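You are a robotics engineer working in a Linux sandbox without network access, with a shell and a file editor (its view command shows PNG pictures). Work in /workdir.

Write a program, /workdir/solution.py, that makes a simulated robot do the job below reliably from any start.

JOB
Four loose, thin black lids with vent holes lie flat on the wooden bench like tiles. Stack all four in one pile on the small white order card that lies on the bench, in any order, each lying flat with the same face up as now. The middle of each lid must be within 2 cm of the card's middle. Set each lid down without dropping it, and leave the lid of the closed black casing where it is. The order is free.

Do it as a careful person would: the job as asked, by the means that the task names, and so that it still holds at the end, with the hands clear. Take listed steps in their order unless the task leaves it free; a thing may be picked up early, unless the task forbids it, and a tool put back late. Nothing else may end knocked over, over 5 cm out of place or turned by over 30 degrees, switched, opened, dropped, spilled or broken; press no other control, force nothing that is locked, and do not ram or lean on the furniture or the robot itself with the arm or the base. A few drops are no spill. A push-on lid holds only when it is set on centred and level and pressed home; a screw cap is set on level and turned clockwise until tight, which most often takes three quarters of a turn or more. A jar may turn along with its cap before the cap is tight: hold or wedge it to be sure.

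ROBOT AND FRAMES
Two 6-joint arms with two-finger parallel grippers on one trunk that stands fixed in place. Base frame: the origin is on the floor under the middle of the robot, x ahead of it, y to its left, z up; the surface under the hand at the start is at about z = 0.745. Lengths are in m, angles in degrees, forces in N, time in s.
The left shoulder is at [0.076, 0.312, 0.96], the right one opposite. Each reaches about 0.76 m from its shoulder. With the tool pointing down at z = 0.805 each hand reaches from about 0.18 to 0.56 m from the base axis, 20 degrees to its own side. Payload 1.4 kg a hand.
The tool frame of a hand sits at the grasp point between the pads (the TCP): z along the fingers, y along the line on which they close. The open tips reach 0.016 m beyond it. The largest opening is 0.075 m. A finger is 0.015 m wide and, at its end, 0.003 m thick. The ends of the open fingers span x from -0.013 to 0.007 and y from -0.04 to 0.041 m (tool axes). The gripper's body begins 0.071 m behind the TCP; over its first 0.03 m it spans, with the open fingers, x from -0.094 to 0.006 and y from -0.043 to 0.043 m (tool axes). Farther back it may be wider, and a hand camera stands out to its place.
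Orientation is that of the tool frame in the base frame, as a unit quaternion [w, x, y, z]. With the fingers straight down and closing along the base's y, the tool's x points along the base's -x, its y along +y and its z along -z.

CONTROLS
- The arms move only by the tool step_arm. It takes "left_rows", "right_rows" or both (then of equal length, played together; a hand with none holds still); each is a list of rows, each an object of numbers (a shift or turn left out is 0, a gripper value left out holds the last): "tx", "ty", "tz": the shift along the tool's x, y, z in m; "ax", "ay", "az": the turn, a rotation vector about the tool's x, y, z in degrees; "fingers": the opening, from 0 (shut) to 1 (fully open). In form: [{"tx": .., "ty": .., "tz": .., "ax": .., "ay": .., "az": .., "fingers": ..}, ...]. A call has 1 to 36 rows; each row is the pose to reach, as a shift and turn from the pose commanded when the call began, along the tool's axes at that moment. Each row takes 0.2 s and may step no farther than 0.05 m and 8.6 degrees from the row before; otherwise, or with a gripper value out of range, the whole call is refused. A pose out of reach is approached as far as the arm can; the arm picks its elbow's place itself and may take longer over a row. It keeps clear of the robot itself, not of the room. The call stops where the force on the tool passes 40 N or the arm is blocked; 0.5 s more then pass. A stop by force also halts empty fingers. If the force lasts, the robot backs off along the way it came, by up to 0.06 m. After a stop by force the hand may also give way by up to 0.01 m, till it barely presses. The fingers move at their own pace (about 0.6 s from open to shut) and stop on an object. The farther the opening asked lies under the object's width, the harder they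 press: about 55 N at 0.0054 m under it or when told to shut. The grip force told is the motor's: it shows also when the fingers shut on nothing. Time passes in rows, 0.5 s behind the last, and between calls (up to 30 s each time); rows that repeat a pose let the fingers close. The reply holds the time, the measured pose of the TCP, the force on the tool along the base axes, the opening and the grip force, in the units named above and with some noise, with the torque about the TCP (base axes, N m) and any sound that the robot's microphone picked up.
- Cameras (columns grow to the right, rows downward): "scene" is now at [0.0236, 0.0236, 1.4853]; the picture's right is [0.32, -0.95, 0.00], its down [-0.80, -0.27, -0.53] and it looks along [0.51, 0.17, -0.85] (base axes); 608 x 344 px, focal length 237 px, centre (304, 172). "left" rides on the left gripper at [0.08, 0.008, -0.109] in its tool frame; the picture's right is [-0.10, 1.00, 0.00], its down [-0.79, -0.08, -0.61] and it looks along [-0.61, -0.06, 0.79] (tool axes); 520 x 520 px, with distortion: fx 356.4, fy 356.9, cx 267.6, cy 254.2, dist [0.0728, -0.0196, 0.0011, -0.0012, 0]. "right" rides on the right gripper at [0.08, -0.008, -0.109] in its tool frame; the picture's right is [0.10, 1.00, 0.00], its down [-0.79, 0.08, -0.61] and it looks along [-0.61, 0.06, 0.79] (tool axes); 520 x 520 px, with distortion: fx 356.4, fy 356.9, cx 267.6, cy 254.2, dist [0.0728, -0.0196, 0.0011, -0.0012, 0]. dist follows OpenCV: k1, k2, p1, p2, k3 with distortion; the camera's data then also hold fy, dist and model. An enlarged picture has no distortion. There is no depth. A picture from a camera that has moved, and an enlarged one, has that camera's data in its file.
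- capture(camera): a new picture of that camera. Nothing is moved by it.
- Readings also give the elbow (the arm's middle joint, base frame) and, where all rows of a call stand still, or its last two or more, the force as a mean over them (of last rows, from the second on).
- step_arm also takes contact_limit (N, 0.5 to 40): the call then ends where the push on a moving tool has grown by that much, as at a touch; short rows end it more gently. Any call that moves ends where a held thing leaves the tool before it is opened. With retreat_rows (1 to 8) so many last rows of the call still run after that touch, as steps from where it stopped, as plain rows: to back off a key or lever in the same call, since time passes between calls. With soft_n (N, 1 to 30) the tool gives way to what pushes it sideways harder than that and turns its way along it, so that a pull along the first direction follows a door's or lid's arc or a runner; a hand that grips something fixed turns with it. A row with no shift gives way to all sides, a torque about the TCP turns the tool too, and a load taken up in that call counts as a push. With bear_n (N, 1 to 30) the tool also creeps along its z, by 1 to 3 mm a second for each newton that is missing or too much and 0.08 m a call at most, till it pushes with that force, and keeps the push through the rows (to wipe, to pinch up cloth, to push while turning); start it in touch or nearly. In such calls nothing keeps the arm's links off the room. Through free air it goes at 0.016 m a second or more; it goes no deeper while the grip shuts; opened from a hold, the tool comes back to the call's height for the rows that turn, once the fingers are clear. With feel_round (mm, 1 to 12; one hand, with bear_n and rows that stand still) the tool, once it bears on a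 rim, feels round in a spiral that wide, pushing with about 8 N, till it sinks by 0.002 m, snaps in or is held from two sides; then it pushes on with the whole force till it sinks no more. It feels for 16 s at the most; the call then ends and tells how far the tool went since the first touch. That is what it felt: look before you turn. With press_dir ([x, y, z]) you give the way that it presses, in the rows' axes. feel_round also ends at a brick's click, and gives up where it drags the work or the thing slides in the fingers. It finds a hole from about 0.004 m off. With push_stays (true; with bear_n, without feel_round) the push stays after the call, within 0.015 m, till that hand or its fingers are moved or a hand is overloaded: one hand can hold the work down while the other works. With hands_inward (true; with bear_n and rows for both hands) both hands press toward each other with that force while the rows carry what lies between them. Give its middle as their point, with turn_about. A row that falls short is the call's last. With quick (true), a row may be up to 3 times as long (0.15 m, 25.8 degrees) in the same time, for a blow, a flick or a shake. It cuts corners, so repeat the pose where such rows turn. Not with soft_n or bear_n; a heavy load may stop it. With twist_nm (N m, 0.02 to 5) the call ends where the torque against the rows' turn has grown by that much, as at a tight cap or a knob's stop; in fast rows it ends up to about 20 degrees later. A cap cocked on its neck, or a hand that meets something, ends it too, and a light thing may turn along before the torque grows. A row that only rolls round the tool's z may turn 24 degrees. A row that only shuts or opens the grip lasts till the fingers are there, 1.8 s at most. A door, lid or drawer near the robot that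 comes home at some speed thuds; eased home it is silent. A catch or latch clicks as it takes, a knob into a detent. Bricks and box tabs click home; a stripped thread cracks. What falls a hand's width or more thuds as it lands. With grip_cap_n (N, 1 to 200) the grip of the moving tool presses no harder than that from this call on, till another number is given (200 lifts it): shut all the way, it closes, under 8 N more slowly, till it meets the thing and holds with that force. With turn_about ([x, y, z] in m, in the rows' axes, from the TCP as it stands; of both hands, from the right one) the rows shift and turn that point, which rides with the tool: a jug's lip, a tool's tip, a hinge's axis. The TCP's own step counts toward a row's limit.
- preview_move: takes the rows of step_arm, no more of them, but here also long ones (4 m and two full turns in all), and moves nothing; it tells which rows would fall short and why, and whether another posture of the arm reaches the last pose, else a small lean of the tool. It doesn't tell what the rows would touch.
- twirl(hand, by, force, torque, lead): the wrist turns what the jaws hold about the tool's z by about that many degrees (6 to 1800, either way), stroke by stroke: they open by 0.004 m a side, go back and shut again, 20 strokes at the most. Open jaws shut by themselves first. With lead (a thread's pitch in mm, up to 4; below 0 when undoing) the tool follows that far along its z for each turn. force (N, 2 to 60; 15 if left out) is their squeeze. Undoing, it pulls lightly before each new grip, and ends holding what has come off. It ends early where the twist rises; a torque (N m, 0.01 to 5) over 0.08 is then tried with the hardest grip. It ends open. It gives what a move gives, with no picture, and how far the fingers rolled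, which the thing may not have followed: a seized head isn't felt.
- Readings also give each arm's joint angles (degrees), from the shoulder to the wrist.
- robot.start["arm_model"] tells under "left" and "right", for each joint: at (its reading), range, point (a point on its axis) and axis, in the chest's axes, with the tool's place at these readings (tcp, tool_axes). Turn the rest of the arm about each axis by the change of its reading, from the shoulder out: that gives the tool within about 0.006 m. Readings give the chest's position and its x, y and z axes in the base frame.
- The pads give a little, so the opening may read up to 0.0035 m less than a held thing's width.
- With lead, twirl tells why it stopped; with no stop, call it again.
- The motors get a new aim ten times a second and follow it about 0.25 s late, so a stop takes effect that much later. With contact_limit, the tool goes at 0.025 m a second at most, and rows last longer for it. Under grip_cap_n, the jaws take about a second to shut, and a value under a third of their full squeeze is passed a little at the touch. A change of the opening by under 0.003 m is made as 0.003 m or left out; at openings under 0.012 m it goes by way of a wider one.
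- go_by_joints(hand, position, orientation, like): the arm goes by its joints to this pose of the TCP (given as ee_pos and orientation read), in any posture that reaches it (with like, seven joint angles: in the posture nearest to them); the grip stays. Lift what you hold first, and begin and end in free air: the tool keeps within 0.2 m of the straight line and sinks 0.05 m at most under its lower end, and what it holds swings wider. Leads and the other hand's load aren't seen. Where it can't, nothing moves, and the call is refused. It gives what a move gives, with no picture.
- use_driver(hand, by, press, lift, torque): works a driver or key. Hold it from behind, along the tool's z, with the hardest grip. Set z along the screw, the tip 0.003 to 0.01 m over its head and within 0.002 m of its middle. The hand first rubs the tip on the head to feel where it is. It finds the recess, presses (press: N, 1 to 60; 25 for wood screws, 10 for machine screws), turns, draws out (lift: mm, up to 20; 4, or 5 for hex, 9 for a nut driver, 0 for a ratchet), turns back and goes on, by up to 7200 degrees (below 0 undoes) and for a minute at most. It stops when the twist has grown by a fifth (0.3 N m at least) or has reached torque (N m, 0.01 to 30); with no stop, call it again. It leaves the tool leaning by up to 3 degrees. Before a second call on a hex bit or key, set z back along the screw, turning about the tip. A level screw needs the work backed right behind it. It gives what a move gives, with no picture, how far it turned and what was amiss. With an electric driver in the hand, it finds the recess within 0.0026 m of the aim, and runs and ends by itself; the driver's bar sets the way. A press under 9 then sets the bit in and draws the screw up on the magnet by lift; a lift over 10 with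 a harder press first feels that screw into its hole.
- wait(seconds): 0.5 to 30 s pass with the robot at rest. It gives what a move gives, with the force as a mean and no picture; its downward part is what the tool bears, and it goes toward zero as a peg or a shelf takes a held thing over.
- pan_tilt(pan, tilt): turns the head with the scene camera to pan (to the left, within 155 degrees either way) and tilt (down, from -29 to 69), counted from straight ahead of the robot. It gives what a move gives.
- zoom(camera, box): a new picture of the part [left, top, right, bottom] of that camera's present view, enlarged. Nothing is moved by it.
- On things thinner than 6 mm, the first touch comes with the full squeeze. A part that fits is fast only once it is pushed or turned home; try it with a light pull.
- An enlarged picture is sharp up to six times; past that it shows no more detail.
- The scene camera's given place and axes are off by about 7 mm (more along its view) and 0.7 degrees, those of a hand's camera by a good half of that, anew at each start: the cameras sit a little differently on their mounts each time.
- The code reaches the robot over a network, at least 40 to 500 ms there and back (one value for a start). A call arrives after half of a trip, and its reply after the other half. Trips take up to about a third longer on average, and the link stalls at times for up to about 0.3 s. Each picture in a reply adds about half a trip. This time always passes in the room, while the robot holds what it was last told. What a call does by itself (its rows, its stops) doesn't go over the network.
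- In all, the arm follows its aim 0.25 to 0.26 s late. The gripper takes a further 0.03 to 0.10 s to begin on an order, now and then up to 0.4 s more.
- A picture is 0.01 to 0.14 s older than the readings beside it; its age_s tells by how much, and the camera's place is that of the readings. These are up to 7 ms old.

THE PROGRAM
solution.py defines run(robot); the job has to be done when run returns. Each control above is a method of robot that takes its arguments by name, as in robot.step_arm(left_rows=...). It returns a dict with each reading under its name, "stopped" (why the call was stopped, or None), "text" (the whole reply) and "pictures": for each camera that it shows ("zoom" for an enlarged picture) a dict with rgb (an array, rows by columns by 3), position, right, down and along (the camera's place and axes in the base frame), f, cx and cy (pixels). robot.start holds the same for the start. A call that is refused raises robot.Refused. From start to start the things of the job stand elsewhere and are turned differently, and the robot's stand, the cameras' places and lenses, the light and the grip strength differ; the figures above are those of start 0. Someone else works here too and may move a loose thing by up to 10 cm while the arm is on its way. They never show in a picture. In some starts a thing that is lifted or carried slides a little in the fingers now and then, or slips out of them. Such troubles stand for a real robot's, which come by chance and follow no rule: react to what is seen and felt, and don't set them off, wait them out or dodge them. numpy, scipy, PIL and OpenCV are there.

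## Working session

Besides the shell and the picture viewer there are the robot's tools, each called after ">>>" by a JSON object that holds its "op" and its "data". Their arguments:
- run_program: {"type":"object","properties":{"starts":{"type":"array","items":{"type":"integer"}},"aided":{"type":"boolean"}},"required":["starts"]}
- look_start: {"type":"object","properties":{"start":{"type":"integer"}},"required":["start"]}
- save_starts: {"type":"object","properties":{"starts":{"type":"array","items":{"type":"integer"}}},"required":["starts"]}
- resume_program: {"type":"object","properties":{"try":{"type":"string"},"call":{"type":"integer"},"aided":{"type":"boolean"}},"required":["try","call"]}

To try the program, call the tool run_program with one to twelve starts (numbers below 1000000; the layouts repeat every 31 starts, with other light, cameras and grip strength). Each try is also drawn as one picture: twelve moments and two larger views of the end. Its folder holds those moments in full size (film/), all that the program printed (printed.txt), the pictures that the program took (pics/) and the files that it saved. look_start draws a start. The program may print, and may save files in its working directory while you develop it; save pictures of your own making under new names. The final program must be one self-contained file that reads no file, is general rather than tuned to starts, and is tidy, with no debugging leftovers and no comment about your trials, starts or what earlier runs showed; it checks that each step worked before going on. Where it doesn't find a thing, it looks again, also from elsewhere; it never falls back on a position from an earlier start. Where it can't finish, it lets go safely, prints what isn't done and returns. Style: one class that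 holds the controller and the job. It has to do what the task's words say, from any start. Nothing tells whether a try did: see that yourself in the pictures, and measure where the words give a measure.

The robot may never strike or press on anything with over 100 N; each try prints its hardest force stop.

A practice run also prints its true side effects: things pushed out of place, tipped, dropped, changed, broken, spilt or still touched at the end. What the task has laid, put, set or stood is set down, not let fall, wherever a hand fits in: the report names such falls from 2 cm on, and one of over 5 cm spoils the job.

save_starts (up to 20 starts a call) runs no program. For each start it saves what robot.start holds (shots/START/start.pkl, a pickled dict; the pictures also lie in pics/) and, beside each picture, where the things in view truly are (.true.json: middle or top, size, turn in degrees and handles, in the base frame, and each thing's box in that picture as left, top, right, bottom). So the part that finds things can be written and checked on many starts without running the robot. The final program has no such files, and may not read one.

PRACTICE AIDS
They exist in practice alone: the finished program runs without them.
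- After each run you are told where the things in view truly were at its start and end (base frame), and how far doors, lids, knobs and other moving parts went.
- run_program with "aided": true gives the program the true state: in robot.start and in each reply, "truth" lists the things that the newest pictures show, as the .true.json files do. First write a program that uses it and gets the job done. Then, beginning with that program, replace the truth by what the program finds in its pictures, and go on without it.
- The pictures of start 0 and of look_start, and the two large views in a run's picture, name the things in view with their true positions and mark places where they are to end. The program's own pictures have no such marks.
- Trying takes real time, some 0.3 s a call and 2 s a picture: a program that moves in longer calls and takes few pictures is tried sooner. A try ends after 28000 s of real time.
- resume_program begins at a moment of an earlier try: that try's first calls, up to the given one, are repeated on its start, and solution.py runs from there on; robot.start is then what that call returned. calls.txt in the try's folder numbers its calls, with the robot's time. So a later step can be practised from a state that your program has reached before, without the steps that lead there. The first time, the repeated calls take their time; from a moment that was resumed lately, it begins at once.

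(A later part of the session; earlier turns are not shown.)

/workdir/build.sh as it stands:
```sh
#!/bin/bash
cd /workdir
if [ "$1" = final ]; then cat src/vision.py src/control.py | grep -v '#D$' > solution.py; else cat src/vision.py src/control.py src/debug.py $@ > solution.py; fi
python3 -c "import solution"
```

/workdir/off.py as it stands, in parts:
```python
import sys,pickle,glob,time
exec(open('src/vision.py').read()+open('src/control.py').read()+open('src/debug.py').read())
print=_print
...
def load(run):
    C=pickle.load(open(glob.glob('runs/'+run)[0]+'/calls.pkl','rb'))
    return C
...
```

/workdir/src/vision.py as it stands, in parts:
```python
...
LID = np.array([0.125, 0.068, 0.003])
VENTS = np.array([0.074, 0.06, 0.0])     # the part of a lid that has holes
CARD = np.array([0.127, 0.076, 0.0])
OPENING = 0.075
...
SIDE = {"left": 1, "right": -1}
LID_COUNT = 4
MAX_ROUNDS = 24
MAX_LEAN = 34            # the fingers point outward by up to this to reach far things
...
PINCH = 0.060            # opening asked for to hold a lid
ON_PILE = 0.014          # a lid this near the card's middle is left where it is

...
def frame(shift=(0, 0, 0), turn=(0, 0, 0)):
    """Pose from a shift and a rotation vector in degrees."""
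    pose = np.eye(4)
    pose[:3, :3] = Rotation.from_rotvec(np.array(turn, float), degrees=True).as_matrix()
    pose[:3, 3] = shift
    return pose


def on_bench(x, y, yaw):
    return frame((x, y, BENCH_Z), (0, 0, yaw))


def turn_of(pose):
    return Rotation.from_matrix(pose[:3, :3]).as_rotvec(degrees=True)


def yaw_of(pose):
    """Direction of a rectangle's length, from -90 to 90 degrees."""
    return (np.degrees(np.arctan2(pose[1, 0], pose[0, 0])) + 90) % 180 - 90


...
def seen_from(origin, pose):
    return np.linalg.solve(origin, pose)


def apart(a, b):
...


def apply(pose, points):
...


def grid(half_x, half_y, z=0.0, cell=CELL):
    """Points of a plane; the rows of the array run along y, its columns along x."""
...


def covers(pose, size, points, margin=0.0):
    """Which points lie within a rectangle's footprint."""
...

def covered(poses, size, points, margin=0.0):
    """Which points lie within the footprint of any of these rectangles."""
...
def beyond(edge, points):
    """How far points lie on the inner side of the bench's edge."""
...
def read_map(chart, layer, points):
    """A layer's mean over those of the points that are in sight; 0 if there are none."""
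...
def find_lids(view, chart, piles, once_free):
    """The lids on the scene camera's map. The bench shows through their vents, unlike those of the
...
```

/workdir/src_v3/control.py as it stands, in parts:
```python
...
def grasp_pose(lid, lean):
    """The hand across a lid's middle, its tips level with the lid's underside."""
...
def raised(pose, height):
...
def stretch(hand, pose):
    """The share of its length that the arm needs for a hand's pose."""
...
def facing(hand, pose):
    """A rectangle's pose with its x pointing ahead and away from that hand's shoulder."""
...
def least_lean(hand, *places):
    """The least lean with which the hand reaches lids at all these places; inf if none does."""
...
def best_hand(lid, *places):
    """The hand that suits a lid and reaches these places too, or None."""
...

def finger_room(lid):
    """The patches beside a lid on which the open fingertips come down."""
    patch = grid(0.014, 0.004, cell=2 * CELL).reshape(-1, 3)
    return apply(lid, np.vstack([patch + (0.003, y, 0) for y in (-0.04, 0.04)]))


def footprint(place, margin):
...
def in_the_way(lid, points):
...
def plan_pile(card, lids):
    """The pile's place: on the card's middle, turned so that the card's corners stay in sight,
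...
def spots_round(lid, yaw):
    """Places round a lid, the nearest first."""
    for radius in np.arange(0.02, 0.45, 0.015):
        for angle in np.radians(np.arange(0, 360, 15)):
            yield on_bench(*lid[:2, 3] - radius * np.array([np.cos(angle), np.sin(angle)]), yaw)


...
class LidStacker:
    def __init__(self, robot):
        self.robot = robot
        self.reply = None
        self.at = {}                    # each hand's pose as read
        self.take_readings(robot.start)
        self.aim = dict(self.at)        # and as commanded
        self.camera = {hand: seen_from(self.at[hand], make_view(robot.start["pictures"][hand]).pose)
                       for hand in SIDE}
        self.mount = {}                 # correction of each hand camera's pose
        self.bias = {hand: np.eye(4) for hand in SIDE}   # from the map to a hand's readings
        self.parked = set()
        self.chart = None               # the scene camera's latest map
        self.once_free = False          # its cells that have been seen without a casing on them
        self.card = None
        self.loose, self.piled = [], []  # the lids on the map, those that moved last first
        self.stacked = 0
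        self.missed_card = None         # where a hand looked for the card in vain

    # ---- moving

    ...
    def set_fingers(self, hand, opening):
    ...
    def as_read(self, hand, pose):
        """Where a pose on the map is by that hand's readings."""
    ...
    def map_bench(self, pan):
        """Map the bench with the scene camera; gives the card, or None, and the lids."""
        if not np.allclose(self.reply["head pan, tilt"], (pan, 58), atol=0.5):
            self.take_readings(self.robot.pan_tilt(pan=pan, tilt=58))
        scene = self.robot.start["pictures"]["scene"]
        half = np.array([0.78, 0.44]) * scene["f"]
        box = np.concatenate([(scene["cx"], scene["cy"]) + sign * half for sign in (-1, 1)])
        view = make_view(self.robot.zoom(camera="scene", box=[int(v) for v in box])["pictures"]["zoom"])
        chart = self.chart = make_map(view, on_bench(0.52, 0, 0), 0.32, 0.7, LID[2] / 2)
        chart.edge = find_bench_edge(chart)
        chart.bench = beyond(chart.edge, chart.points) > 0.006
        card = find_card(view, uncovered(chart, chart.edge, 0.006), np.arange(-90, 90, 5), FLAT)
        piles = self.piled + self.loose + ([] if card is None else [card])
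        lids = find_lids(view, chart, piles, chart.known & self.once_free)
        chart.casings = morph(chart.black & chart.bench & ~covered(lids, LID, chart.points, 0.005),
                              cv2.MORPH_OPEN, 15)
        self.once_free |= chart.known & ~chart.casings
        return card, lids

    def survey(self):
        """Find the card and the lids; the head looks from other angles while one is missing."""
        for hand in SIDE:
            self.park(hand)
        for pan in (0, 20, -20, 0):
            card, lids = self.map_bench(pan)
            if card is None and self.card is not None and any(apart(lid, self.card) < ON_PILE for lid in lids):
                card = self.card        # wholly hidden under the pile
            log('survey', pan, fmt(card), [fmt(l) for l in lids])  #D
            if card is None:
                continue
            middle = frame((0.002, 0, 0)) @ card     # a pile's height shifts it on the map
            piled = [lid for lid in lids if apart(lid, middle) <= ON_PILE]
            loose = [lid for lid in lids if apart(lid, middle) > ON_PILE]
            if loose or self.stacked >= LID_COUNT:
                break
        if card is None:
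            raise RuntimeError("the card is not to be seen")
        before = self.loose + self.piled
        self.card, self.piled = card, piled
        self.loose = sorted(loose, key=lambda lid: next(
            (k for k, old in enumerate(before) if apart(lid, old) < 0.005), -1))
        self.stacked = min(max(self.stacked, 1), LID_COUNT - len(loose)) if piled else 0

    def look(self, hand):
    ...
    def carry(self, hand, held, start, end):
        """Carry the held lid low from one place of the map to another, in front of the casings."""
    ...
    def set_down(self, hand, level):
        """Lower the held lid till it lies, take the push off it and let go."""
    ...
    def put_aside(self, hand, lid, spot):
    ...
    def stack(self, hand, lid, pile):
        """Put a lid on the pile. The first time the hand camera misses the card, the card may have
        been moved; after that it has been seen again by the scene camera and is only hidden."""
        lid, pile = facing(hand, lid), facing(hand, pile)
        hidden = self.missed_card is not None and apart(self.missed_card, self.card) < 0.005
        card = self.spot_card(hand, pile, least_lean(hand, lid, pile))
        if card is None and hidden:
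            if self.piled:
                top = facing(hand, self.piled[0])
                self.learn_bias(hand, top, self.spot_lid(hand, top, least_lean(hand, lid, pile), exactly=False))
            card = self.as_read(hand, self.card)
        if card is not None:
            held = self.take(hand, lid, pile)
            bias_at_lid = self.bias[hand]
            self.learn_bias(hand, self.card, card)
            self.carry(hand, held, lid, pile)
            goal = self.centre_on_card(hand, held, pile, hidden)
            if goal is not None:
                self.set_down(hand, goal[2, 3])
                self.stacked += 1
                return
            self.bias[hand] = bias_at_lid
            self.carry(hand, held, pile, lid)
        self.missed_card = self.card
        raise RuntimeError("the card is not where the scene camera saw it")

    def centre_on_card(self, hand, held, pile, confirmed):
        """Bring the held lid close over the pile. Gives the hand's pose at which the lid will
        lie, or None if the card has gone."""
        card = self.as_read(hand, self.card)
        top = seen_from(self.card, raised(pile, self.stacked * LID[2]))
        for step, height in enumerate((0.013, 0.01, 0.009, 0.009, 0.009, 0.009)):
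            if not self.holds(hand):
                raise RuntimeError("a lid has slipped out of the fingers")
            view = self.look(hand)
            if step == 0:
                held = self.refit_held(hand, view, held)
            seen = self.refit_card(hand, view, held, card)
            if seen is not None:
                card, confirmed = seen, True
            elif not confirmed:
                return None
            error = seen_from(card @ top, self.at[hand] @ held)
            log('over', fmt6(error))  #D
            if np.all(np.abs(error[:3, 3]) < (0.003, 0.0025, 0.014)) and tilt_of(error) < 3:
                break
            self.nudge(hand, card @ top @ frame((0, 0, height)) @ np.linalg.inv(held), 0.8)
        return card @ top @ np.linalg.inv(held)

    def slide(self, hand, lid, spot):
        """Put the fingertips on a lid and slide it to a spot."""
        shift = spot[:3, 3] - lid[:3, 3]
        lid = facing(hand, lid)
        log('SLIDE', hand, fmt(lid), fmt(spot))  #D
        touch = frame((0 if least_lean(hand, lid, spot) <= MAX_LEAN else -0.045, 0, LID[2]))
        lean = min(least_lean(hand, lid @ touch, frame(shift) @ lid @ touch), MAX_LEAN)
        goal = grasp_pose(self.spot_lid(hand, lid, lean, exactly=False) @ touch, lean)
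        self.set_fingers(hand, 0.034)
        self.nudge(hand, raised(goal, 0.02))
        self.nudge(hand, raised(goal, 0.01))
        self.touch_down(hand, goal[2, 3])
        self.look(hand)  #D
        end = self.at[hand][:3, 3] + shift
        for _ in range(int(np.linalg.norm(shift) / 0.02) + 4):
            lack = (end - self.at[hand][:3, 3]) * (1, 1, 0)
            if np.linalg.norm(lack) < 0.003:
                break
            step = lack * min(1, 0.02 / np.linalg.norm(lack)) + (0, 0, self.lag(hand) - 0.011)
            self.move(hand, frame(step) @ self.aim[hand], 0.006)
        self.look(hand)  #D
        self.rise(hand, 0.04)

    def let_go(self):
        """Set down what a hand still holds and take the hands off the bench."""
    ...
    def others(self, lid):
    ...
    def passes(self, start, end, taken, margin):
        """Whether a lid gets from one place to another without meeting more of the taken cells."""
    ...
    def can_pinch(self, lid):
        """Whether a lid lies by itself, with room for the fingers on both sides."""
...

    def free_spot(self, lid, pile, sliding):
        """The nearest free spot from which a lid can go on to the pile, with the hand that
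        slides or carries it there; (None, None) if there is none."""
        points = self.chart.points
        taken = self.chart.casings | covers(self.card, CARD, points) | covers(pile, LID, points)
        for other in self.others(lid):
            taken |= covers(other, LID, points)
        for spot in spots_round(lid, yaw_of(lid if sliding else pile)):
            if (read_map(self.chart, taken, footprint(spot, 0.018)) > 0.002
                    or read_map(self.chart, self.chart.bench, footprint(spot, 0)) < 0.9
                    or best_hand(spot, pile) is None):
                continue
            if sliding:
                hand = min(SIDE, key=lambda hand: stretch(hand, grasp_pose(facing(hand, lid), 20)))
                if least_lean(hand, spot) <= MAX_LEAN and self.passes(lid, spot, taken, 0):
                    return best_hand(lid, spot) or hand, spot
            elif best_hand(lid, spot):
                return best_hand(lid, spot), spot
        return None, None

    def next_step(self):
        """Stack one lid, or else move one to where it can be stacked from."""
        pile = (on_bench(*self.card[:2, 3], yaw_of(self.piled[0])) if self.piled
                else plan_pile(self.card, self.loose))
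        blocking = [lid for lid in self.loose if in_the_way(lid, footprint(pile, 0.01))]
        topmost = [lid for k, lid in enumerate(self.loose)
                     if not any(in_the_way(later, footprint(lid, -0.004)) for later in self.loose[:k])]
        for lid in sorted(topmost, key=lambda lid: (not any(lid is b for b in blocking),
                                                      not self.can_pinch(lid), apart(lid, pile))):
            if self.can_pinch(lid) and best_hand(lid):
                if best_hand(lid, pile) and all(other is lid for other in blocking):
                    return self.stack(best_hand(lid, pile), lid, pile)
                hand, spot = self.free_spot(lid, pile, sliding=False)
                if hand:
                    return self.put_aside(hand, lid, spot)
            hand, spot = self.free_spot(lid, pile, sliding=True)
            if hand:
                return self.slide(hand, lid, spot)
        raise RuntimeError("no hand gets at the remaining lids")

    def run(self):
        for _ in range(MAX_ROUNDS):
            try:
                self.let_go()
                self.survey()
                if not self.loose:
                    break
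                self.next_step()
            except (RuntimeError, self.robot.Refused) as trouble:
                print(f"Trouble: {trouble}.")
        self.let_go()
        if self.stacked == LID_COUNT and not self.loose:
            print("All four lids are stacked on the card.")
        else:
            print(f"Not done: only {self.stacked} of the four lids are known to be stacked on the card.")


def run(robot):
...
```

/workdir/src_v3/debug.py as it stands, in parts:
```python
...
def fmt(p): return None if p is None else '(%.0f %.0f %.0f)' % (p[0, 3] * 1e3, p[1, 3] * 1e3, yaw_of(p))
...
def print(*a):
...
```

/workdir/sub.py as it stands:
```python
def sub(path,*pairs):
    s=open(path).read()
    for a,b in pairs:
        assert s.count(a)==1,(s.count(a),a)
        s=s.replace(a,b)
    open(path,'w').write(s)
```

```bash
cd /workdir && python3 - <<'E'
from sub import sub
sub('src/control.py',
('''        self.missed_card = None         # where a hand looked for the card in vain
''','''        self.missed_card = None         # where a hand looked for the card in vain
        self.tried = []                 # where a hand has gone for a lid
'''),
('''        lids = find_lids(view, chart, piles, chart.known & self.once_free)
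''','''        lids = [lid for lid in find_lids(view, chart, piles, chart.known & self.once_free) if in_reach(lid)]
'''),
('''def finger_room(lid):''','''def in_reach(lid):
    """Whether an outstretched arm touches at least a lid's near end."""
    return any(stretch(hand, grasp_pose(facing(hand, lid) @ frame(NEAR_END), MAX_LEAN)) < 1 for hand in SIDE)


def finger_room(lid):'''),
('''        touch = frame((0 if least_lean(hand, lid, spot) <= MAX_LEAN else -0.045, 0, LID[2]))
''','''        touch = raised(frame() if least_lean(hand, lid, spot) <= MAX_LEAN else frame(NEAR_END), LID[2])
'''),
('''            self.carry(hand, held, lid, pile)
            goal = self.centre_on_card(hand, held, pile, hidden)
            if goal is not None:
                self.set_down(hand, goal[2, 3])
                self.stacked += 1
                return
''','''            self.carry(hand, held, lid, pile)
            goal = self.centre_on_card(hand, held, pile, hidden)
            if goal is not None:
                return self.set_down(hand, goal[2, 3])
'''),
('''            bias_at_lid = self.bias[hand]
''','''            self.sent, bias_at_lid = 1, self.bias[hand]
'''),
('''        self.stacked = 0
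        self.missed''','''        self.stacked = 0
        self.sent = 0                   # lids taken toward the pile since the last survey
        self.missed'''),
('''            if loose or self.stacked >= LID_COUNT:''','''            if loose or piled and self.stacked + self.sent >= LID_COUNT:'''),
('''        self.stacked = min(max(self.stacked, 1), LID_COUNT - len(loose)) if piled else 0
''','''        self.stacked = max(min(self.stacked + self.sent, LID_COUNT - len(loose)), 1) if piled else 0
        self.sent = 0
'''),
('''        for _ in range(MAX_ROUNDS):
            try:
                self.let_go()
                self.survey()
                if not self.loose:
                    break
                self.next_step()
            except (RuntimeError, self.robot.Refused) as trouble:
                print(f"Trouble: {trouble}.")
        self.let_go()
''','''        for rounds in range(MAX_ROUNDS + 3):        # the last rounds only let go and look
            try:
                self.let_go()
                self.survey()
                if not self.loose or rounds >= MAX_ROUNDS:
                    break
                self.next_step()
            except (RuntimeError, self.robot.Refused) as trouble:
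                print(f"Trouble: {trouble}.")
'''),
('''        topmost = [lid for k, lid in enumerate(self.loose)
                     if not any(in_the_way(later, footprint(lid, -0.004)) for later in self.loose[:k])]
        for lid in sorted(topmost, key=lambda lid: (not any(lid is b for b in blocking),
                                                      not self.can_pinch(lid), apart(lid, pile))):
            if self.can_pinch(lid) and best_hand(lid):
''','''        topmost = [lid for k, lid in enumerate(self.loose)
                   if not any(in_the_way(later, footprint(lid, -0.004)) for later in self.loose[:k])]
        for lid in sorted(topmost, key=lambda lid: (self.setbacks(lid), all(lid is not b for b in blocking),
                                                    not self.can_pinch(lid), apart(lid, pile))):
            by_pinch = self.can_pinch(lid) and best_hand(lid) and self.setbacks(lid) % 2 == 0
            self.tried.append(lid)
            if by_pinch:
'''),
('''    def free_spot(self, lid, pile, sliding):''','''    def setbacks(self, lid):
        """How often three tries in a row have left a lid where it lies; each time the means change."""
        return sum(apart(lid, place) < 0.012 for place in self.tried) // 3

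    def free_spot(self, lid, pile, sliding):'''),
)
sub('src/vision.py',('''CARD = np''','''NEAR_END = (-0.045, 0, 0)                # where a far lid is touched to draw it nearer
CARD = np'''))
E
head -c 600 t5.py; echo; echo ----; head -c 600 t6.py; echo; echo ---; head -c 600 t7.py
```

```text
exec(open('off.py').read())
C=load('006*');ims=[];ms=[]
for i in (24,32,58,63,89,95):
    v,at=handview(C,i)
    held,s=fit_rectangle(v,at@np.linalg.inv(grasp_pose(np.eye(4),2)),LID,(.004,.002),FREE*.2)
    hide(v,corners(held,LID,.001))
    E=frame((.444,.057,.745),(-.5,-2.9,-2))@frame(turn=(0,0,-19))
    m=make_map(v,E,.12,.12);c=find_card(v,m,np.arange(-9,10,3),np.array([.01,.01,.004,1.5,1.5,4]))
    print(i,None if c is None else (fmt6(seen_from(E,c)),fmt6(seen_from(c@frame(turn=(0,0,19)),held))))
    ims.append(cv2.resize(draw(v,(held,LID),(c,CARD)),(241,241),interpolation=cv2.INTER_AREA)
----
exec(open('off.py').read())
C=load('008_start16')
ims=[]
for i,lean in ((61,32),(100,32),(239,34),(300,14)):
    v,at=handview(C,i)
    lid=at@np.linalg.inv(grasp_pose(np.eye(4),lean))
    hide(v,corners(lid,LID,.001))
    h={61:.026,100:.014,239:.016,300:.03}[i]
    card=lid@frame((0,0,-h),(0,0,-34))
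    m=make_map(v,card,.12,.12)
    rgb,_=sample(v,m.points)
    c=find_card(v,m,np.arange(-9,10,3),NEARLY_FLAT)
    print(i,fmt6(None if c is None else seen_from(card,c)))
    ims.append(np.vstack([rgb[...,::-1].astype(np.uint8),mapim(m)]))
cv2.imwrite('pics/a.png',cv2.resize(np.hstack(ims),None,
---
__name__='x'
exec(open('t4.py').read())
ims=[]
for r in sys.argv[1:]:
    r,i=r.split(':');i=int(i)
    C=load(r)
    v=make_view(pic(C,i));m=make_map(v,on_bench(.52,0,0),.32,.7,.0015);m.bench=find_bench(m);m.white&=m.bench
    for s,lid in match_rectangles(altered(m,known=m.known&m.bench),m.black,LID,np.arange(-90,90,4),.42):
        if lid[0,3]<.68 and lid[0,3]>.3:
            body=apply(lid, grid(*(LID[:2] / 2 - 0.003), cell=2 * CELL))
            l2,sides=fit_rectangle(v, lid, LID, (0.006, 0.005), FLAT)
            print(r,round(s,2),fmt(lid),'bench %.2f body %.2f'%(read_map(m,m.bench,body
```

```bash
cd /workdir && python3 - <<'E'
from sub import sub
sub('src/control.py',
('''            self.sent, bias_at_lid = 1, self.bias[hand]
''','''            bias_at_lid = self.bias[hand]
'''),
('''        self.sent = 0                   # lids taken toward the pile since the last survey
''',''),
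('''self.stacked + self.sent >= LID_COUNT''','''self.stacked >= LID_COUNT'''),
('''        self.stacked = max(min(self.stacked + self.sent, LID_COUNT - len(loose)), 1) if piled else 0
        self.sent = 0
''','''        self.stacked = max(min(self.stacked, LID_COUNT - len(loose)), 1) if piled else 0
        self.tried = [place for place in self.tried if any(apart(lid, place) < UNMOVED for lid in loose)]
'''),
('''            goal = self.centre_on_card(hand, held, pile, hidden)
''','''            top = raised(pile, self.stacked * LID[2])
            self.stacked += 1           # unless the next survey finds the lid elsewhere
            goal = self.centre_on_card(hand, held, seen_from(self.card, top), hidden)
'''),
('''    def centre_on_card(self, hand, held, pile, confirmed):
        """Bring the held lid close over the pile. Gives the hand's pose at which the lid will
        lie, or None if the card has gone."""
        card = self.as_read(hand, self.card)
        top = seen_from(self.card, raised(pile, self.stacked * LID[2]))
''','''    def centre_on_card(self, hand, held, top, confirmed):
        """Bring the held lid close over the pile's top, a pose in the card's frame. Gives the
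        hand's pose at which the lid will lie, or None if the card has gone."""
        card = self.as_read(hand, self.card)
'''),
("apart(lid, place) < 0.012 for place in self.tried","apart(lid, place) < UNMOVED for place in self.tried"),
("# where a hand has gone for a lid","# where a hand has gone in vain for a lid that still lies there"),
)
sub('src/vision.py',('''ON_PILE =''','''UNMOVED = 0.012          # a lid this near its former place counts as left there
ON_PILE ='''))
E
cat > t14.py <<'E'
# planner simulation on synthetic layouts
exec(open('off.py').read())
import json
def log(*a): pass
if len(sys.argv)<2:
  for s in range(20):
    T=json.load(open(f'shots/{s}/pics/000_scene.true.json'))['things']
    print(s,[(round(t['centre'][0]*100),round(t['centre'][1]*100)) for t in T if 'job card' in t['name']],[(round(t['centre'][0]*100),round(t['centre'][1]*100)) for t in T if 'vented' in t['name']])
E
python3 t14.py
```

```text
0 [(44, 6)] [(53, 28), (50, 19), (37, -7), (39, -24)]
1 [(44, 0)] [(44, 19), (42, 8), (38, -11), (37, -22)]
2 [(45, 0)] [(39, 28), (42, 10), (36, -22), (37, -31)]
3 [(44, 0)] [(64, 21), (55, 14), (46, -21), (42, -33)]
4 [(50, -6)] [(53, 18), (56, 4), (39, -23), (38, -33)]
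5 [(44, 3)] [(51, 27), (41, 15), (45, -19), (53, -36)]
6 [(42, 9)] [(47, 34), (44, 21), (37, -13), (41, -32)]
7 [(42, 3)] [(52, 29), (53, 18), (43, -18), (41, -28)]
8 [(47, -1)] [(41, 22), (39, 16), (39, -20), (38, -41)]
9 [(45, 1)] [(57, 25), (43, 13), (44, -17), (50, -35)]
10 [(44, 2)] [(58, 21), (51, 11), (43, -19), (46, -35)]
11 [(35, 3)] [(46, 23), (48, 9), (39, -16), (35, -31)]
12 [(41, 2)] [(53, 32), (55, 11), (40, -17), (50, -41)]
13 [(46, 2)] [(52, 26), (52, 18), (42, -20), (38, -39)]
14 [(46, -7)] [(50, 18), (48, 5), (39, -19), (38, -42)]
15 [(45, -5)] [(55, 26), (51, 6), (46, -20), (33, -45)]
16 [(52, 8)] [(58, 32), (48, 17), (48, -14), (48, -28)]
17 [(37, 7)] [(49, 29), (37, 18), (46, -14), (35, -29)]
18 [(47, 2)] [(52, 22), (46, 14), (49, -16), (47, -27)]
19 [(39, 12)] [(51, 34), (43, 25), (50, -1), (46, -16)]
```

```bash
cd /workdir && cat > t14.py <<'E'
# planner simulation on synthetic layouts
exec(open('off.py').read())
from multiprocessing import Pool
from collections import Counter
def log(*a): pass
pose=on_bench(.52,0,0);P=apply(pose,grid(.32,.7,.0015))
def sim(seed):
    rng=np.random.default_rng(seed);yaw=rng.uniform(-9,9)
    B=on_bench(rng.uniform(.25,.37),rng.uniform(-.09,.12),yaw)   # bench edge
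    card=B@frame((rng.uniform(.08,.2),rng.uniform(-.05,.05),0),(0,0,rng.uniform(-90,90)));card=on_bench(*card[:2,3],yaw_of(card))
    lids=[]
    for (x0,x1,y0,y1) in ((.08,.31,.17,.33),(.07,.25,.06,.18),(.06,.2,-.23,-.1),(.05,.24,-.43,-.22)):
        for _ in range(200):
            l=B@frame((rng.uniform(x0,x1),rng.uniform(y0,y1),0))
            if not any(in_the_way(o,footprint(l,.001)) for o in lids) and not covers(card,CARD,footprint(l,.001)).any(): lids.append(l);break
    if len(lids)<4: return seed,'skip','',''
    first=fmt(card)+str([fmt(l) for l in lids])
    s=LidStacker.__new__(LidStacker);s.tried=[];s.card=card;s.loose=lids;s.piled=[];s.stacked=0
    d=beyond(B,P)
    s.chart=SimpleNamespace(pose=pose,eye=np.array([-.5,0,.74]),points=P,known=np.ones(P.shape[:2],bool),bench=d>.006,edge=B)
    loc=apply(np.linalg.inv(B),P)
    s.chart.casings=(d>rng.uniform(.29,.34))&((loc[...,1]>0)|(np.abs(loc[...,1]+.33)<.12))&~covered(lids,LID,P,.005)
    acts=[]
    def drop(lid): s.loose=[l for l in s.loose if l is not lid]
    def stack(h,lid,pile): acts.append('k');drop(lid);s.piled=[pile];s.stacked+=1
    def mv(tag):
        def f(h,lid,spot): acts.append(tag);drop(lid);s.loose.insert(0,spot)
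        return f
    s.stack,s.put_aside,s.slide=stack,mv('a'),mv('s')
    try:
        while s.loose and len(acts)<16:
            s.tried=[p for p in s.tried if any(apart(l,p)<UNMOVED for l in s.loose)];s.next_step()
    except RuntimeError as e: return seed,'FAIL',''.join(acts),first+' left '+str([fmt(l) for l in s.loose+s.piled])
    return seed,'ok' if not s.loose else 'LOOP',''.join(acts),first
if __name__=='__main__':
    with Pool(2) as p: R=p.map(sim,range(int(sys.argv[1]),int(sys.argv[2])),1)
    print(Counter(r[1] for r in R),Counter(len(r[2]) for r in R))
    for r in R:
        if r[1] in('FAIL','LOOP') or len(r[2])>8: print(*r)
E
time OMP_NUM_THREADS=1 timeout 560 python3 t14.py 0 300 | cut -c1-220
```

```text
Counter({'ok': 296, 'skip': 2, 'FAIL': 1, 'LOOP': 1}) Counter({4: 203, 5: 84, 6: 8, 0: 2, 3: 1, 16: 1, 7: 1})
126 FAIL kkk (552 -144 -80)['(677 199 -9)', '(538 -28 -9)', '(497 -316 -9)', '(381 -412 -9)'] left ['(677 199 -9)', '(552 -144 0)']
160 LOOP aaaaaaaaaaaaaaaa (478 1 -24)['(479 159 1)', '(552 82 1)', '(415 -224 1)', '(531 -385 1)']
real	0m45.611s
user	1m25.736s
sys	0m2.131s
```

```bash
cd /workdir && python3 - <<'E'
from sub import sub
s=open('src/control.py').read()
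a=s.index("    def free_spot(self");b=s.index("    def next_step(self")
s=s[:a]+'''    def free_spot(self, lid, pile, sliding):
        """The nearest free spot at which a lid is easier to take to the pile, with the hand that
        slides or carries it there; (None, None) if there is none."""
        points = self.chart.points
        taken = (self.chart.casings | covers(self.card, CARD, points)
                 | covered([pile] + self.others(lid), LID, points))
        for spot in spots_round(lid, yaw_of(lid if sliding else pile)):
            if (read_map(self.chart, taken, footprint(spot, 0.018)) > 0.002
                    or read_map(self.chart, self.chart.bench, footprint(spot, 0)) < 0.9
                    or in_the_way(spot, footprint(pile, 0.02))):
                continue
            if sliding:
                hand = min(SIDE, key=lambda hand: stretch(hand, grasp_pose(facing(hand, lid), 20)))
                if least_lean(hand, spot) <= MAX_LEAN - 10 and self.passes(lid, spot, taken, 0):
                    return best_hand(lid, spot) or hand, spot
            elif best_hand(lid, spot) and best_hand(spot, pile):
                return best_hand(lid, spot), spot
        return None, None

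'''+s[b:]
open('src/control.py','w').write(s)
E
time OMP_NUM_THREADS=1 timeout 560 python3 t14.py 0 2000 | cut -c1-220
```

```text
Counter({'ok': 1968, 'LOOP': 15, 'skip': 12, 'FAIL': 5}) Counter({4: 1385, 5: 531, 6: 46, 16: 15, 0: 12, 7: 7, 3: 4})
160 LOOP aaaaaaaaaaaaaaaa (478 1 -24)['(479 159 1)', '(552 82 1)', '(415 -224 1)', '(531 -385 1)']
311 FAIL kskk (477 -9 47)['(643 193 -6)', '(428 103 -6)', '(395 -181 -6)', '(395 -253 -6)'] left ['(643 193 -6)', '(477 -9 0)']
509 LOOP aaaaaaaaaaaaaaaa (522 81 -62)['(478 241 -2)', '(617 179 -2)', '(424 -89 -2)', '(492 -383 -2)']
618 LOOP aaaaaaaaaaaaaaaa (472 -3 -3)['(424 160 1)', '(496 87 1)', '(397 -183 1)', '(478 -445 1)']
656 LOOP aaaaaaaaaaaaaaaa (464 55 10)['(576 216 -7)', '(496 151 -7)', '(397 -181 -7)', '(428 -281 -7)']
724 LOOP aaaaaaaaaaaaaaaa (499 66 -67)['(585 202 -7)', '(600 122 -7)', '(397 -143 -7)', '(543 -341 -7)']
800 LOOP kkskssssssssssss (417 -42 73)['(467 265 -3)', '(415 179 -3)', '(409 -161 -3)', '(340 -233 -3)']
821 FAIL kkk (418 96 35)['(569 364 7)', '(438 256 7)', '(412 -113 7)', '(417 -284 7)'] left ['(569 364 7)', '(418 96 0)']
923 FAIL kkk (459 65 89)['(424 272 9)', '(587 148 9)', '(481 -192 9)', '(578 -374 9)'] left ['(587 148 9)', '(459 65 12)']
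965 LOOP aaaaaaaaaaaaaaaa (393 27 75)['(474 159 -8)', '(516 79 -8)', '(359 -200 -8)', '(312 -320 -8)']
1045 LOOP aaaaaaaaaaaaaaaa (430 102 15)['(425 265 6)', '(487 199 6)', '(364 -54 6)', '(377 -248 6)']
1081 LOOP aaaaaaaaaaaaaaaa (471 21 -53)['(600 172 -1)', '(593 96 -1)', '(490 -186 -1)', '(486 -328 -1)']
1105 LOOP aaaaaaaaaaaaaaaa (441 43 -11)['(501 212 3)', '(533 142 3)', '(432 -175 3)', '(440 -290 3)']
1190 LOOP aaaaaaaaaaaaaaaa (479 84 -14)['(535 235 -0)', '(568 160 -0)', '(491 -91 -0)', '(406 -213 -0)']
1280 FAIL kkk (498 79 66)['(609 341 8)', '(549 229 8)', '(557 -48 8)', '(603 -239 8)'] left ['(609 341 8)', '(498 79 24)']
1299 LOOP aaaaaaaaaaaaaaaa (509 27 -13)['(567 178 -3)', '(615 95 -3)', '(425 -136 -3)', '(521 -259 -3)']
1300 FAIL kkk (347 126 6)['(540 346 8)', '(406 254 8)', '(348 -55 8)', '(434 -197 8)'] left ['(540 346 8)', '(347 126 -42)']
1302 LOOP aaaaaaaaaaaaaaaa (480 -16 -46)['(444 155 0)', '(578 41 0)', '(477 -152 0)', '(524 -440 0)']
1865 LOOP aaaaaaaaaaaaaaaa (478 130 69)['(619 349 8)', '(603 186 8)', '(461 -56 8)', '(645 -191 8)']
1918 LOOP aaaaaaaaaaaaaaaa (383 42 5)['(493 203 -8)', '(416 136 -8)', '(355 -92 -8)', '(327 -402 -8)']
real	5m6.795s
user	9m54.722s
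sys	0m6.002s
```

```bash
cd /workdir && python3 - <<'E'
from sub import sub
sub('src/control.py',
('''        taken = (self.chart.casings | covers(self.card, CARD, points)
                 | covered([pile] + self.others(lid), LID, points))
''','''        taken = self.chart.casings | covers(self.card, CARD, points) | covered(self.others(lid), LID, points)
'''),
("np.radians(np.arange(0, 360, 15)):","np.radians(yaw + np.arange(0, 360, 15)):"),
)
E
sed -n '/def next_step/,/def run/p' src/control.py
sed -i 's/R=p.map(sim,range(int(sys.argv\[1\]),int(sys.argv\[2\])),1)/R=p.map(sim,range(int(sys.argv[1]),int(sys.argv[2])) if len(sys.argv)==3 else list(map(int,sys.argv[1:])),1)/' t14.py
OMP_NUM_THREADS=1 python3 t14.py 160 311 509 618 656 724 800 821 923 965 1045 1081 1105 1190 1280 1299 1300 1302 1865 1918 | cut -c1-200
```

```text
    def next_step(self):
        """Stack one lid, or else move one to where it can be stacked from."""
        pile = (on_bench(*self.card[:2, 3], yaw_of(self.piled[0])) if self.piled
                else plan_pile(self.card, self.loose))
        blocking = [lid for lid in self.loose if in_the_way(lid, footprint(pile, 0.01))]
        topmost = [lid for k, lid in enumerate(self.loose)
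                   if not any(in_the_way(later, footprint(lid, -0.004)) for later in self.loose[:k])]
        for lid in sorted(topmost, key=lambda lid: (self.setbacks(lid), all(lid is not b for b in blocking),
                                                    not self.can_pinch(lid), apart(lid, pile))):
            by_pinch = self.can_pinch(lid) and best_hand(lid) and self.setbacks(lid) % 2 == 0
            self.tried.append(lid)
            if by_pinch:
                if best_hand(lid, pile) and all(other is lid for other in blocking):
                    return self.stack(best_hand(lid, pile), lid, pile)
                hand, spot = self.free_spot(lid, pile, sliding=False)
                if hand:
                    return self.put_aside(hand, lid, spot)
            hand, spot = self.free_spot(lid, pile, sliding=True)
            if hand:
                return self.slide(hand, lid, spot)
        raise RuntimeError("no hand gets at the remaining lids")

    def run(self):
Counter({'LOOP': 14, 'ok': 5, 'FAIL': 1}) Counter({16: 14, 5: 4, 6: 1, 3: 1})
160 LOOP aaaaaaaaaaaaaaaa (478 1 -24)['(479 159 1)', '(552 82 1)', '(415 -224 1)', '(531 -385 1)']
509 LOOP aaaaaaaaaaaaaaaa (522 81 -62)['(478 241 -2)', '(617 179 -2)', '(424 -89 -2)', '(492 -383 -2)']
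618 LOOP aaaaaaaaaaaaaaaa (472 -3 -3)['(424 160 1)', '(496 87 1)', '(397 -183 1)', '(478 -445 1)']
656 LOOP aaaaaaaaaaaaaaaa (464 55 10)['(576 216 -7)', '(496 151 -7)', '(397 -181 -7)', '(428 -281 -7)']
724 LOOP aaaaaaaaaaaaaaaa (499 66 -67)['(585 202 -7)', '(600 122 -7)', '(397 -143 -7)', '(543 -341 -7)']
923 FAIL kkk (459 65 89)['(424 272 9)', '(587 148 9)', '(481 -192 9)', '(578 -374 9)'] left ['(587 148 9)', '(459 65 12)']
965 LOOP aaaaaaaaaaaaaaaa (393 27 75)['(474 159 -8)', '(516 79 -8)', '(359 -200 -8)', '(312 -320 -8)']
1045 LOOP aaaaaaaaaaaaaaaa (430 102 15)['(425 265 6)', '(487 199 6)', '(364 -54 6)', '(377 -248 6)']
1081 LOOP aaaaaaaaaaaaaaaa (471 21 -53)['(600 172 -1)', '(593 96 -1)', '(490 -186 -1)', '(486 -328 -1)']
1105 LOOP aaaaaaaaaaaaaaaa (441 43 -11)['(501 212 3)', '(533 142 3)', '(432 -175 3)', '(440 -290 3)']
1190 LOOP aaaaaaaaaaaaaaaa (479 84 -14)['(535 235 -0)', '(568 160 -0)', '(491 -91 -0)', '(406 -213 -0)']
1299 LOOP aaaaaaaaaaaaaaaa (509 27 -13)['(567 178 -3)', '(615 95 -3)', '(425 -136 -3)', '(521 -259 -3)']
1302 LOOP aaaaaaaaaaaaaaaa (480 -16 -46)['(444 155 0)', '(578 41 0)', '(477 -152 0)', '(524 -440 0)']
1865 LOOP aaaaaaaaaaaaaaaa (478 130 69)['(619 349 8)', '(603 186 8)', '(461 -56 8)', '(645 -191 8)']
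1918 LOOP aaaaaaaaaaaaaaaa (383 42 5)['(493 203 -8)', '(416 136 -8)', '(355 -92 -8)', '(327 -402 -8)']
```

```bash
cd /workdir && python3 - <<'E'
s=open('src/control.py').read()
a=s.index("    def next_step(self");b=s.index("    def run(self")
s=s[:a]+'''    def next_step(self):
        """Stack one lid, or else move one to where it can be stacked from. Lids that block the
        pile's place go first, with those that hem them in."""
        pile = (on_bench(*self.card[:2, 3], yaw_of(self.piled[0])) if self.piled
                else plan_pile(self.card, self.loose))
        blocking = [lid for lid in self.loose if in_the_way(lid, footprint(pile, 0.01))]
        due = [lid for k, lid in enumerate(self.loose)
               if not any(in_the_way(upper, footprint(lid, -0.004)) for upper in self.loose[:k])
               and (not blocking or covered(blocking, LID, footprint(lid, 0.012)).any())]
        for lid in sorted(due, key=lambda lid: (self.setbacks(lid), not self.can_pinch(lid), apart(lid, pile))):
            by_pinch = self.can_pinch(lid) == (self.setbacks(lid) % 2 == 0)
            self.tried.append(lid)
            if by_pinch and best_hand(lid, pile) and all(other is lid for other in blocking):
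                return self.stack(best_hand(lid, pile), lid, pile)
            for sliding in (False, True) if by_pinch and best_hand(lid) else (True,):
                hand, spot = self.free_spot(lid, pile, sliding)
                if hand:
                    return self.slide(hand, lid, spot) if sliding else self.put_aside(hand, lid, spot)
        raise RuntimeError("no hand gets at the remaining lids")

'''+s[b:]
open('src/control.py','w').write(s)
E
time OMP_NUM_THREADS=1 timeout 570 python3 t14.py 0 2400 | cut -c1-220
```

```text
Counter({'ok': 2383, 'skip': 12, 'FAIL': 5}) Counter({4: 1668, 5: 655, 6: 53, 0: 16, 7: 7, 3: 1})
509 FAIL  (522 81 -62)['(478 241 -2)', '(617 179 -2)', '(424 -89 -2)', '(492 -383 -2)'] left ['(478 241 -2)', '(617 179 -2)', '(424 -89 -2)', '(492 -383 -2)']
923 FAIL kkk (459 65 89)['(424 272 9)', '(587 148 9)', '(481 -192 9)', '(578 -374 9)'] left ['(587 148 9)', '(459 65 12)']
1299 FAIL  (509 27 -13)['(567 178 -3)', '(615 95 -3)', '(425 -136 -3)', '(521 -259 -3)'] left ['(567 178 -3)', '(615 95 -3)', '(425 -136 -3)', '(521 -259 -3)']
1302 FAIL  (480 -16 -46)['(444 155 0)', '(578 41 0)', '(477 -152 0)', '(524 -440 0)'] left ['(444 155 0)', '(578 41 0)', '(477 -152 0)', '(524 -440 0)']
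1865 FAIL  (478 130 69)['(619 349 8)', '(603 186 8)', '(461 -56 8)', '(645 -191 8)'] left ['(619 349 8)', '(603 186 8)', '(461 -56 8)', '(645 -191 8)']
real	4m26.888s
user	8m42.279s
sys	0m5.980s
```

```bash
cd /workdir && cat > src/drop.py <<'E'

MAX_ROUNDS=16
_carry=LidStacker.carry
def carry(self,hand,held,start,end):
    if not hasattr(self,'plan'):
        rng=np.random.default_rng(int(abs(self.robot.start['left_ee_pos'][0]*1e4+self.robot.start['pictures']['scene']['f']*1e3)))
        self.plan=[int(rng.choice([1,2,3,3])),float(rng.choice([.018,.025,.03,.04,.05,.06,.08]))]
    if self.plan and self.stacked==self.plan[0] and apart(end,self.card)<.01:
        d=self.plan[1];self.plan=None
        way=seen_from(start,end);part=1-d/apart(start,end)
        at=start@frame(way[:3,3]*part,turn_of(way)*part)
        _carry(self,hand,held,start,at)
        self.set_fingers(hand,OPENING)
        raise RuntimeError('TEST DROP on %d at %.3f'%(self.stacked,d))
    _carry(self,hand,held,start,end)
LidStacker.carry=carry
E
bash build.sh src/drop.py
```

```text
(no output)
```

>>> {"op": "run_program", "data": {"starts": [68,75,76,77,78,79,80,81]}}

```text
start 68: the program ran to its end; ended at 316 s after 200 calls; force stops 0; side effects: none; picture: runs/014_start68/film.png
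truly, at the start (base frame, m): vented lid middle [0.473, 0.336, 0.747], turned -86.0 degrees; job card middle [0.424, 0.092, 0.745], turned 178.0 degrees; vented lid middle [0.438, 0.214, 0.747], turned -86.0 degrees; vented lid middle [0.368, -0.135, 0.747], turned -86.0 degrees; vented lid middle [0.413, -0.32, 0.747], turned -86.0 degrees; prepared casing middle [0.628, 0.537, 0.768], turned 2.0 degrees; first brass insert of the left prepared casing middle [0.649, 0.578, 0.76], slid to 0.0 (shut 0.0, open 0.005); prepared casing middle [0.643, 0.388, 0.768], turned 7.0 degrees; first brass insert of the right prepared casing middle [0.66, 0.43, 0.76], slid to 0.0 (shut 0.0, open 0.005); parts scale middle [0.607, 0.776, 0.754], turned -86.0 degrees; rough large casing middle [0.695, -0.236, 0.785], turned 97.0 degrees; top tool cabinet drawer middle [0.436, 0.579, 0.525], slid to 0.0 (shut 0.0, open 0.335)
truly, at the end (base frame, m): vented lid middle [0.422, 0.091, 0.754], turned -57.0 degrees; job card middle [0.424, 0.092, 0.745], turned 178.0 degrees; vented lid middle [0.421, 0.091, 0.747], turned -57.0 degrees; vented lid middle [0.421, 0.091, 0.75], turned -57.0 degrees; vented lid middle [0.423, 0.092, 0.757], turned -57.0 degrees
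truly, parts that move: first brass insert of the left prepared casing slides from 0 (shut) to 5 (open) mm: 0 at the start, 0 to 0 on the way, 0 at the end; first brass insert of the right prepared casing slides from 0 (shut) to 5 (open) mm: 0 at the start, 0 to 0 on the way, 0 at the end; top tool cabinet drawer slides from 0 (shut) to 335 (open) mm: 0 at the start, 0 to 0 on the way, 0 at the end; press power switch turns from -12 (shut) to 12 (open) degrees: -12 at the start, -12 to -12 on the way, -12 at the end; parts scale tare button slides from 0 (shut) to 2 (open) mm: -0 at the start, -0 to -0 on the way, -0 at the end
Trouble: TEST DROP on 2 at 0.080.
All four lids are stacked on the card.

start 75: the program ran to its end; ended at 327 s after 247 calls; force stops 0; side effects: none; picture: runs/014_start75/film.png
truly, at the start (base frame, m): vented lid middle [0.525, 0.255, 0.747], turned -91.0 degrees; job card middle [0.458, 0.016, 0.745], turned -89.0 degrees; vented lid middle [0.515, 0.181, 0.747], turned -91.0 degrees; vented lid middle [0.425, -0.198, 0.747], turned -91.0 degrees; vented lid middle [0.386, -0.386, 0.747], turned -91.0 degrees
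truly, at the end (base frame, m): vented lid middle [0.457, 0.017, 0.757], turned -90.0 degrees; job card middle [0.458, 0.016, 0.745], turned -89.0 degrees; vented lid middle [0.458, 0.015, 0.754], turned -90.0 degrees; vented lid middle [0.458, 0.016, 0.747], turned -89.0 degrees; vented lid middle [0.458, 0.016, 0.75], turned -89.0 degrees
truly, parts that move: top tool cabinet drawer slides from 0 (shut) to 335 (open) mm: 0 at the start, 0 to 0 on the way, 0 at the end; parts scale tare button slides from 0 (shut) to 2 (open) mm: -0 at the start, -0 to -0 on the way, -0 at the end; press power switch turns from -12 (shut) to 12 (open) degrees: -12 at the start, -12 to -12 on the way, -12 at the end
Trouble: TEST DROP on 3 at 0.060.
All four lids are stacked on the card.

start 76: the program ran to its end; ended at 294 s after 209 calls; force stops 0; side effects: none; picture: runs/014_start76/film.png
truly, at the start (base frame, m): vented lid middle [0.497, 0.176, 0.747], turned -96.0 degrees; job card middle [0.463, -0.068, 0.745], turned -125.0 degrees; vented lid middle [0.483, 0.049, 0.747], turned -96.0 degrees; vented lid middle [0.394, -0.187, 0.747], turned -96.0 degrees; vented lid middle [0.385, -0.42, 0.747], turned -96.0 degrees; parts scale tare button middle [0.659, 0.574, 0.764], slid to -0.0 (shut 0.0, open 0.002); prepared casing middle [0.732, 0.381, 0.768], turned -8.0 degrees; rough large casing middle [0.673, -0.392, 0.785], turned 87.0 degrees; top tool cabinet drawer middle [0.549, 0.454, 0.525], slid to 0.0 (shut 0.0, open 0.335); parts scale middle [0.75, 0.62, 0.754], turned -96.0 degrees
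truly, at the end (base frame, m): vented lid middle [0.463, -0.069, 0.754], turned -102.0 degrees; job card middle [0.463, -0.068, 0.745], turned -125.0 degrees; vented lid middle [0.464, -0.069, 0.747], turned -101.0 degrees; vented lid middle [0.463, -0.065, 0.75], turned -101.0 degrees; vented lid middle [0.463, -0.066, 0.757], turned -101.0 degrees
truly, parts that move: parts scale tare button slides from 0 (shut) to 2 (open) mm: -0 at the start, -0 to -0 on the way, -0 at the end; top tool cabinet drawer slides from 0 (shut) to 335 (open) mm: 0 at the start, 0 to 0 on the way, 0 at the end; press power switch turns from -12 (shut) to 12 (open) degrees: -12 at the start, -12 to -12 on the way, -12 at the end
Trouble: TEST DROP on 1 at 0.080.
All four lids are stacked on the card.

start 77: the program ran to its end; ended at 291 s after 207 calls; force stops 0; side effects: none; picture: runs/014_start77/film.png
truly, at the start (base frame, m): vented lid middle [0.549, 0.26, 0.747], turned -96.0 degrees; job card middle [0.45, -0.05, 0.745], turned 126.0 degrees; vented lid middle [0.507, 0.065, 0.747], turned -96.0 degrees; vented lid middle [0.46, -0.197, 0.747], turned -96.0 degrees; vented lid middle [0.331, -0.447, 0.747], turned -96.0 degrees; rough large casing middle [0.642, -0.397, 0.785], turned 87.0 degrees; small casing middle [0.676, -0.028, 0.768], turned -105.0 degrees
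truly, at the end (base frame, m): vented lid middle [0.448, -0.054, 0.754], turned -92.0 degrees; job card middle [0.45, -0.05, 0.745], turned 126.0 degrees; vented lid middle [0.449, -0.051, 0.747], turned -90.0 degrees; vented lid middle [0.448, -0.05, 0.75], turned -91.0 degrees; vented lid middle [0.449, -0.053, 0.757], turned -92.0 degrees
truly, parts that move: parts scale tare button slides from 0 (shut) to 2 (open) mm: -0 at the start, -0 to -0 on the way, -0 at the end; top tool cabinet drawer slides from 0 (shut) to 335 (open) mm: 0 at the start, 0 to 0 on the way, 0 at the end; press power switch turns from -12 (shut) to 12 (open) degrees: -12 at the start, -12 to -12 on the way, -12 at the end; second tool cabinet drawer slides from 0 (shut) to 335 (open) mm: 0 at the start, 0 to 0 on the way, 0 at the end
Trouble: TEST DROP on 1 at 0.060.
All four lids are stacked on the card.

start 78: the program ran to its end; ended at 277 s after 208 calls; force stops 0; side effects: none; picture: runs/014_start78/film.png
truly, at the start (base frame, m): vented lid middle [0.58, 0.319, 0.747], turned -85.0 degrees; job card middle [0.516, 0.08, 0.745], turned 5.0 degrees; vented lid middle [0.483, 0.166, 0.747], turned -85.0 degrees; vented lid middle [0.476, -0.141, 0.747], turned -85.0 degrees; vented lid middle [0.481, -0.277, 0.747], turned -85.0 degrees; prepared casing middle [0.681, 0.532, 0.768], turned 3.0 degrees; top tool cabinet drawer middle [0.488, 0.57, 0.525], slid to 0.0 (shut 0.0, open 0.335); parts scale middle [0.655, 0.77, 0.754], turned -85.0 degrees; prepared casing middle [0.7, 0.383, 0.768], turned 8.0 degrees
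truly, at the end (base frame, m): vented lid middle [0.515, 0.078, 0.754], turned -49.0 degrees; job card middle [0.516, 0.08, 0.745], turned 5.0 degrees; vented lid middle [0.515, 0.081, 0.747], turned -49.0 degrees; vented lid middle [0.519, 0.082, 0.75], turned -49.0 degrees; vented lid middle [0.519, 0.083, 0.757], turned -49.0 degrees
truly, parts that move: top tool cabinet drawer slides from 0 (shut) to 335 (open) mm: 0 at the start, 0 to 0 on the way, 0 at the end; press power switch turns from -12 (shut) to 12 (open) degrees: -12 at the start, -12 to -12 on the way, -12 at the end; parts scale tare button slides from 0 (shut) to 2 (open) mm: -0 at the start, -0 to -0 on the way, -0 at the end
Trouble: TEST DROP on 3 at 0.060.
All four lids are stacked on the card.

start 79: the program ran to its end; ended at 344 s after 204 calls; force stops 0; side effects: none; picture: runs/014_start79/film.png
truly, at the start (base frame, m): vented lid middle [0.492, 0.291, 0.747], turned -91.0 degrees; job card middle [0.367, 0.07, 0.745], turned 147.0 degrees; vented lid middle [0.368, 0.18, 0.747], turned -91.0 degrees; vented lid middle [0.457, -0.139, 0.747], turned -91.0 degrees; vented lid middle [0.353, -0.287, 0.747], turned -91.0 degrees; prepared casing middle [0.661, 0.465, 0.768], turned -3.0 degrees
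truly, at the end (base frame, m): vented lid middle [0.367, 0.067, 0.754], turned -92.0 degrees; job card middle [0.365, 0.068, 0.745], turned 144.0 degrees; vented lid middle [0.361, 0.065, 0.747], turned -96.0 degrees; vented lid middle [0.363, 0.08, 0.75], turned -93.0 degrees; vented lid middle [0.362, 0.07, 0.757], turned -97.0 degrees; parts scale tare button middle [0.572, 0.651, 0.764], slid to -0.0 (shut 0.0, open 0.002)
truly, parts that move: parts scale tare button slides from 0 (shut) to 2 (open) mm: -0 at the start, -0 to -0 on the way, -0 at the end; top tool cabinet drawer slides from 0 (shut) to 335 (open) mm: 0 at the start, 0 to 0 on the way, 0 at the end; press power switch turns from -12 (shut) to 12 (open) degrees: -12 at the start, -12 to -12 on the way, -12 at the end; second tool cabinet drawer slides from 0 (shut) to 335 (open) mm: 0 at the start, 0 to 0 on the way, 0 at the end
Trouble: TEST DROP on 2 at 0.050.
All four lids are stacked on the card.

start 80: the program ran to its end; ended at 349 s after 229 calls; force stops 0; side effects: none; picture: runs/014_start80/film.png
truly, at the start (base frame, m): vented lid middle [0.515, 0.223, 0.747], turned -90.0 degrees; job card middle [0.466, 0.019, 0.745], turned 135.0 degrees; vented lid middle [0.462, 0.145, 0.747], turned -90.0 degrees; vented lid middle [0.494, -0.165, 0.747], turned -90.0 degrees; vented lid middle [0.474, -0.27, 0.747], turned -90.0 degrees; rough large casing middle [0.722, -0.327, 0.785], turned 93.0 degrees
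truly, at the end (base frame, m): vented lid middle [0.468, 0.017, 0.754], turned -91.0 degrees; job card middle [0.466, 0.019, 0.745], turned 135.0 degrees; vented lid middle [0.466, 0.018, 0.747], turned -91.0 degrees; vented lid middle [0.467, 0.023, 0.75], turned -91.0 degrees; vented lid middle [0.467, 0.02, 0.757], turned -87.0 degrees
truly, parts that move: parts scale tare button slides from 0 (shut) to 2 (open) mm: -0 at the start, -0 to -0 on the way, -0 at the end; top tool cabinet drawer slides from 0 (shut) to 335 (open) mm: 0 at the start, 0 to 0 on the way, 0 at the end; press power switch turns from -12 (shut) to 12 (open) degrees: -12 at the start, -12 to -12 on the way, -12 at the end
Trouble: TEST DROP on 1 at 0.018.
All four lids are stacked on the card.

start 81: the program ran to its end; ended at 347 s after 205 calls; force stops 0; side effects: none; picture: runs/014_start81/film.png
truly, at the start (base frame, m): vented lid middle [0.511, 0.335, 0.747], turned -87.0 degrees; job card middle [0.388, 0.119, 0.745], turned 106.0 degrees; vented lid middle [0.426, 0.247, 0.747], turned -87.0 degrees; vented lid middle [0.502, -0.012, 0.747], turned -87.0 degrees; vented lid middle [0.458, -0.156, 0.747], turned -87.0 degrees
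truly, at the end (base frame, m): vented lid middle [0.394, 0.122, 0.754], turned -80.0 degrees; job card middle [0.388, 0.119, 0.745], turned 106.0 degrees; vented lid middle [0.387, 0.119, 0.747], turned -72.0 degrees; vented lid middle [0.39, 0.127, 0.75], turned -76.0 degrees; vented lid middle [0.391, 0.115, 0.757], turned -80.0 degrees
truly, parts that move: top tool cabinet drawer slides from 0 (shut) to 335 (open) mm: 0 at the start, 0 to 0 on the way, 0 at the end; press power switch turns from -12 (shut) to 12 (open) degrees: -12 at the start, -12 to -12 on the way, -12 at the end; parts scale tare button slides from 0 (shut) to 2 (open) mm: -0 at the start, -0 to -0 on the way, -0 at the end
Trouble: TEST DROP on 3 at 0.060.
Not done: only 3 of the four lids are known to be stacked on the card.
```

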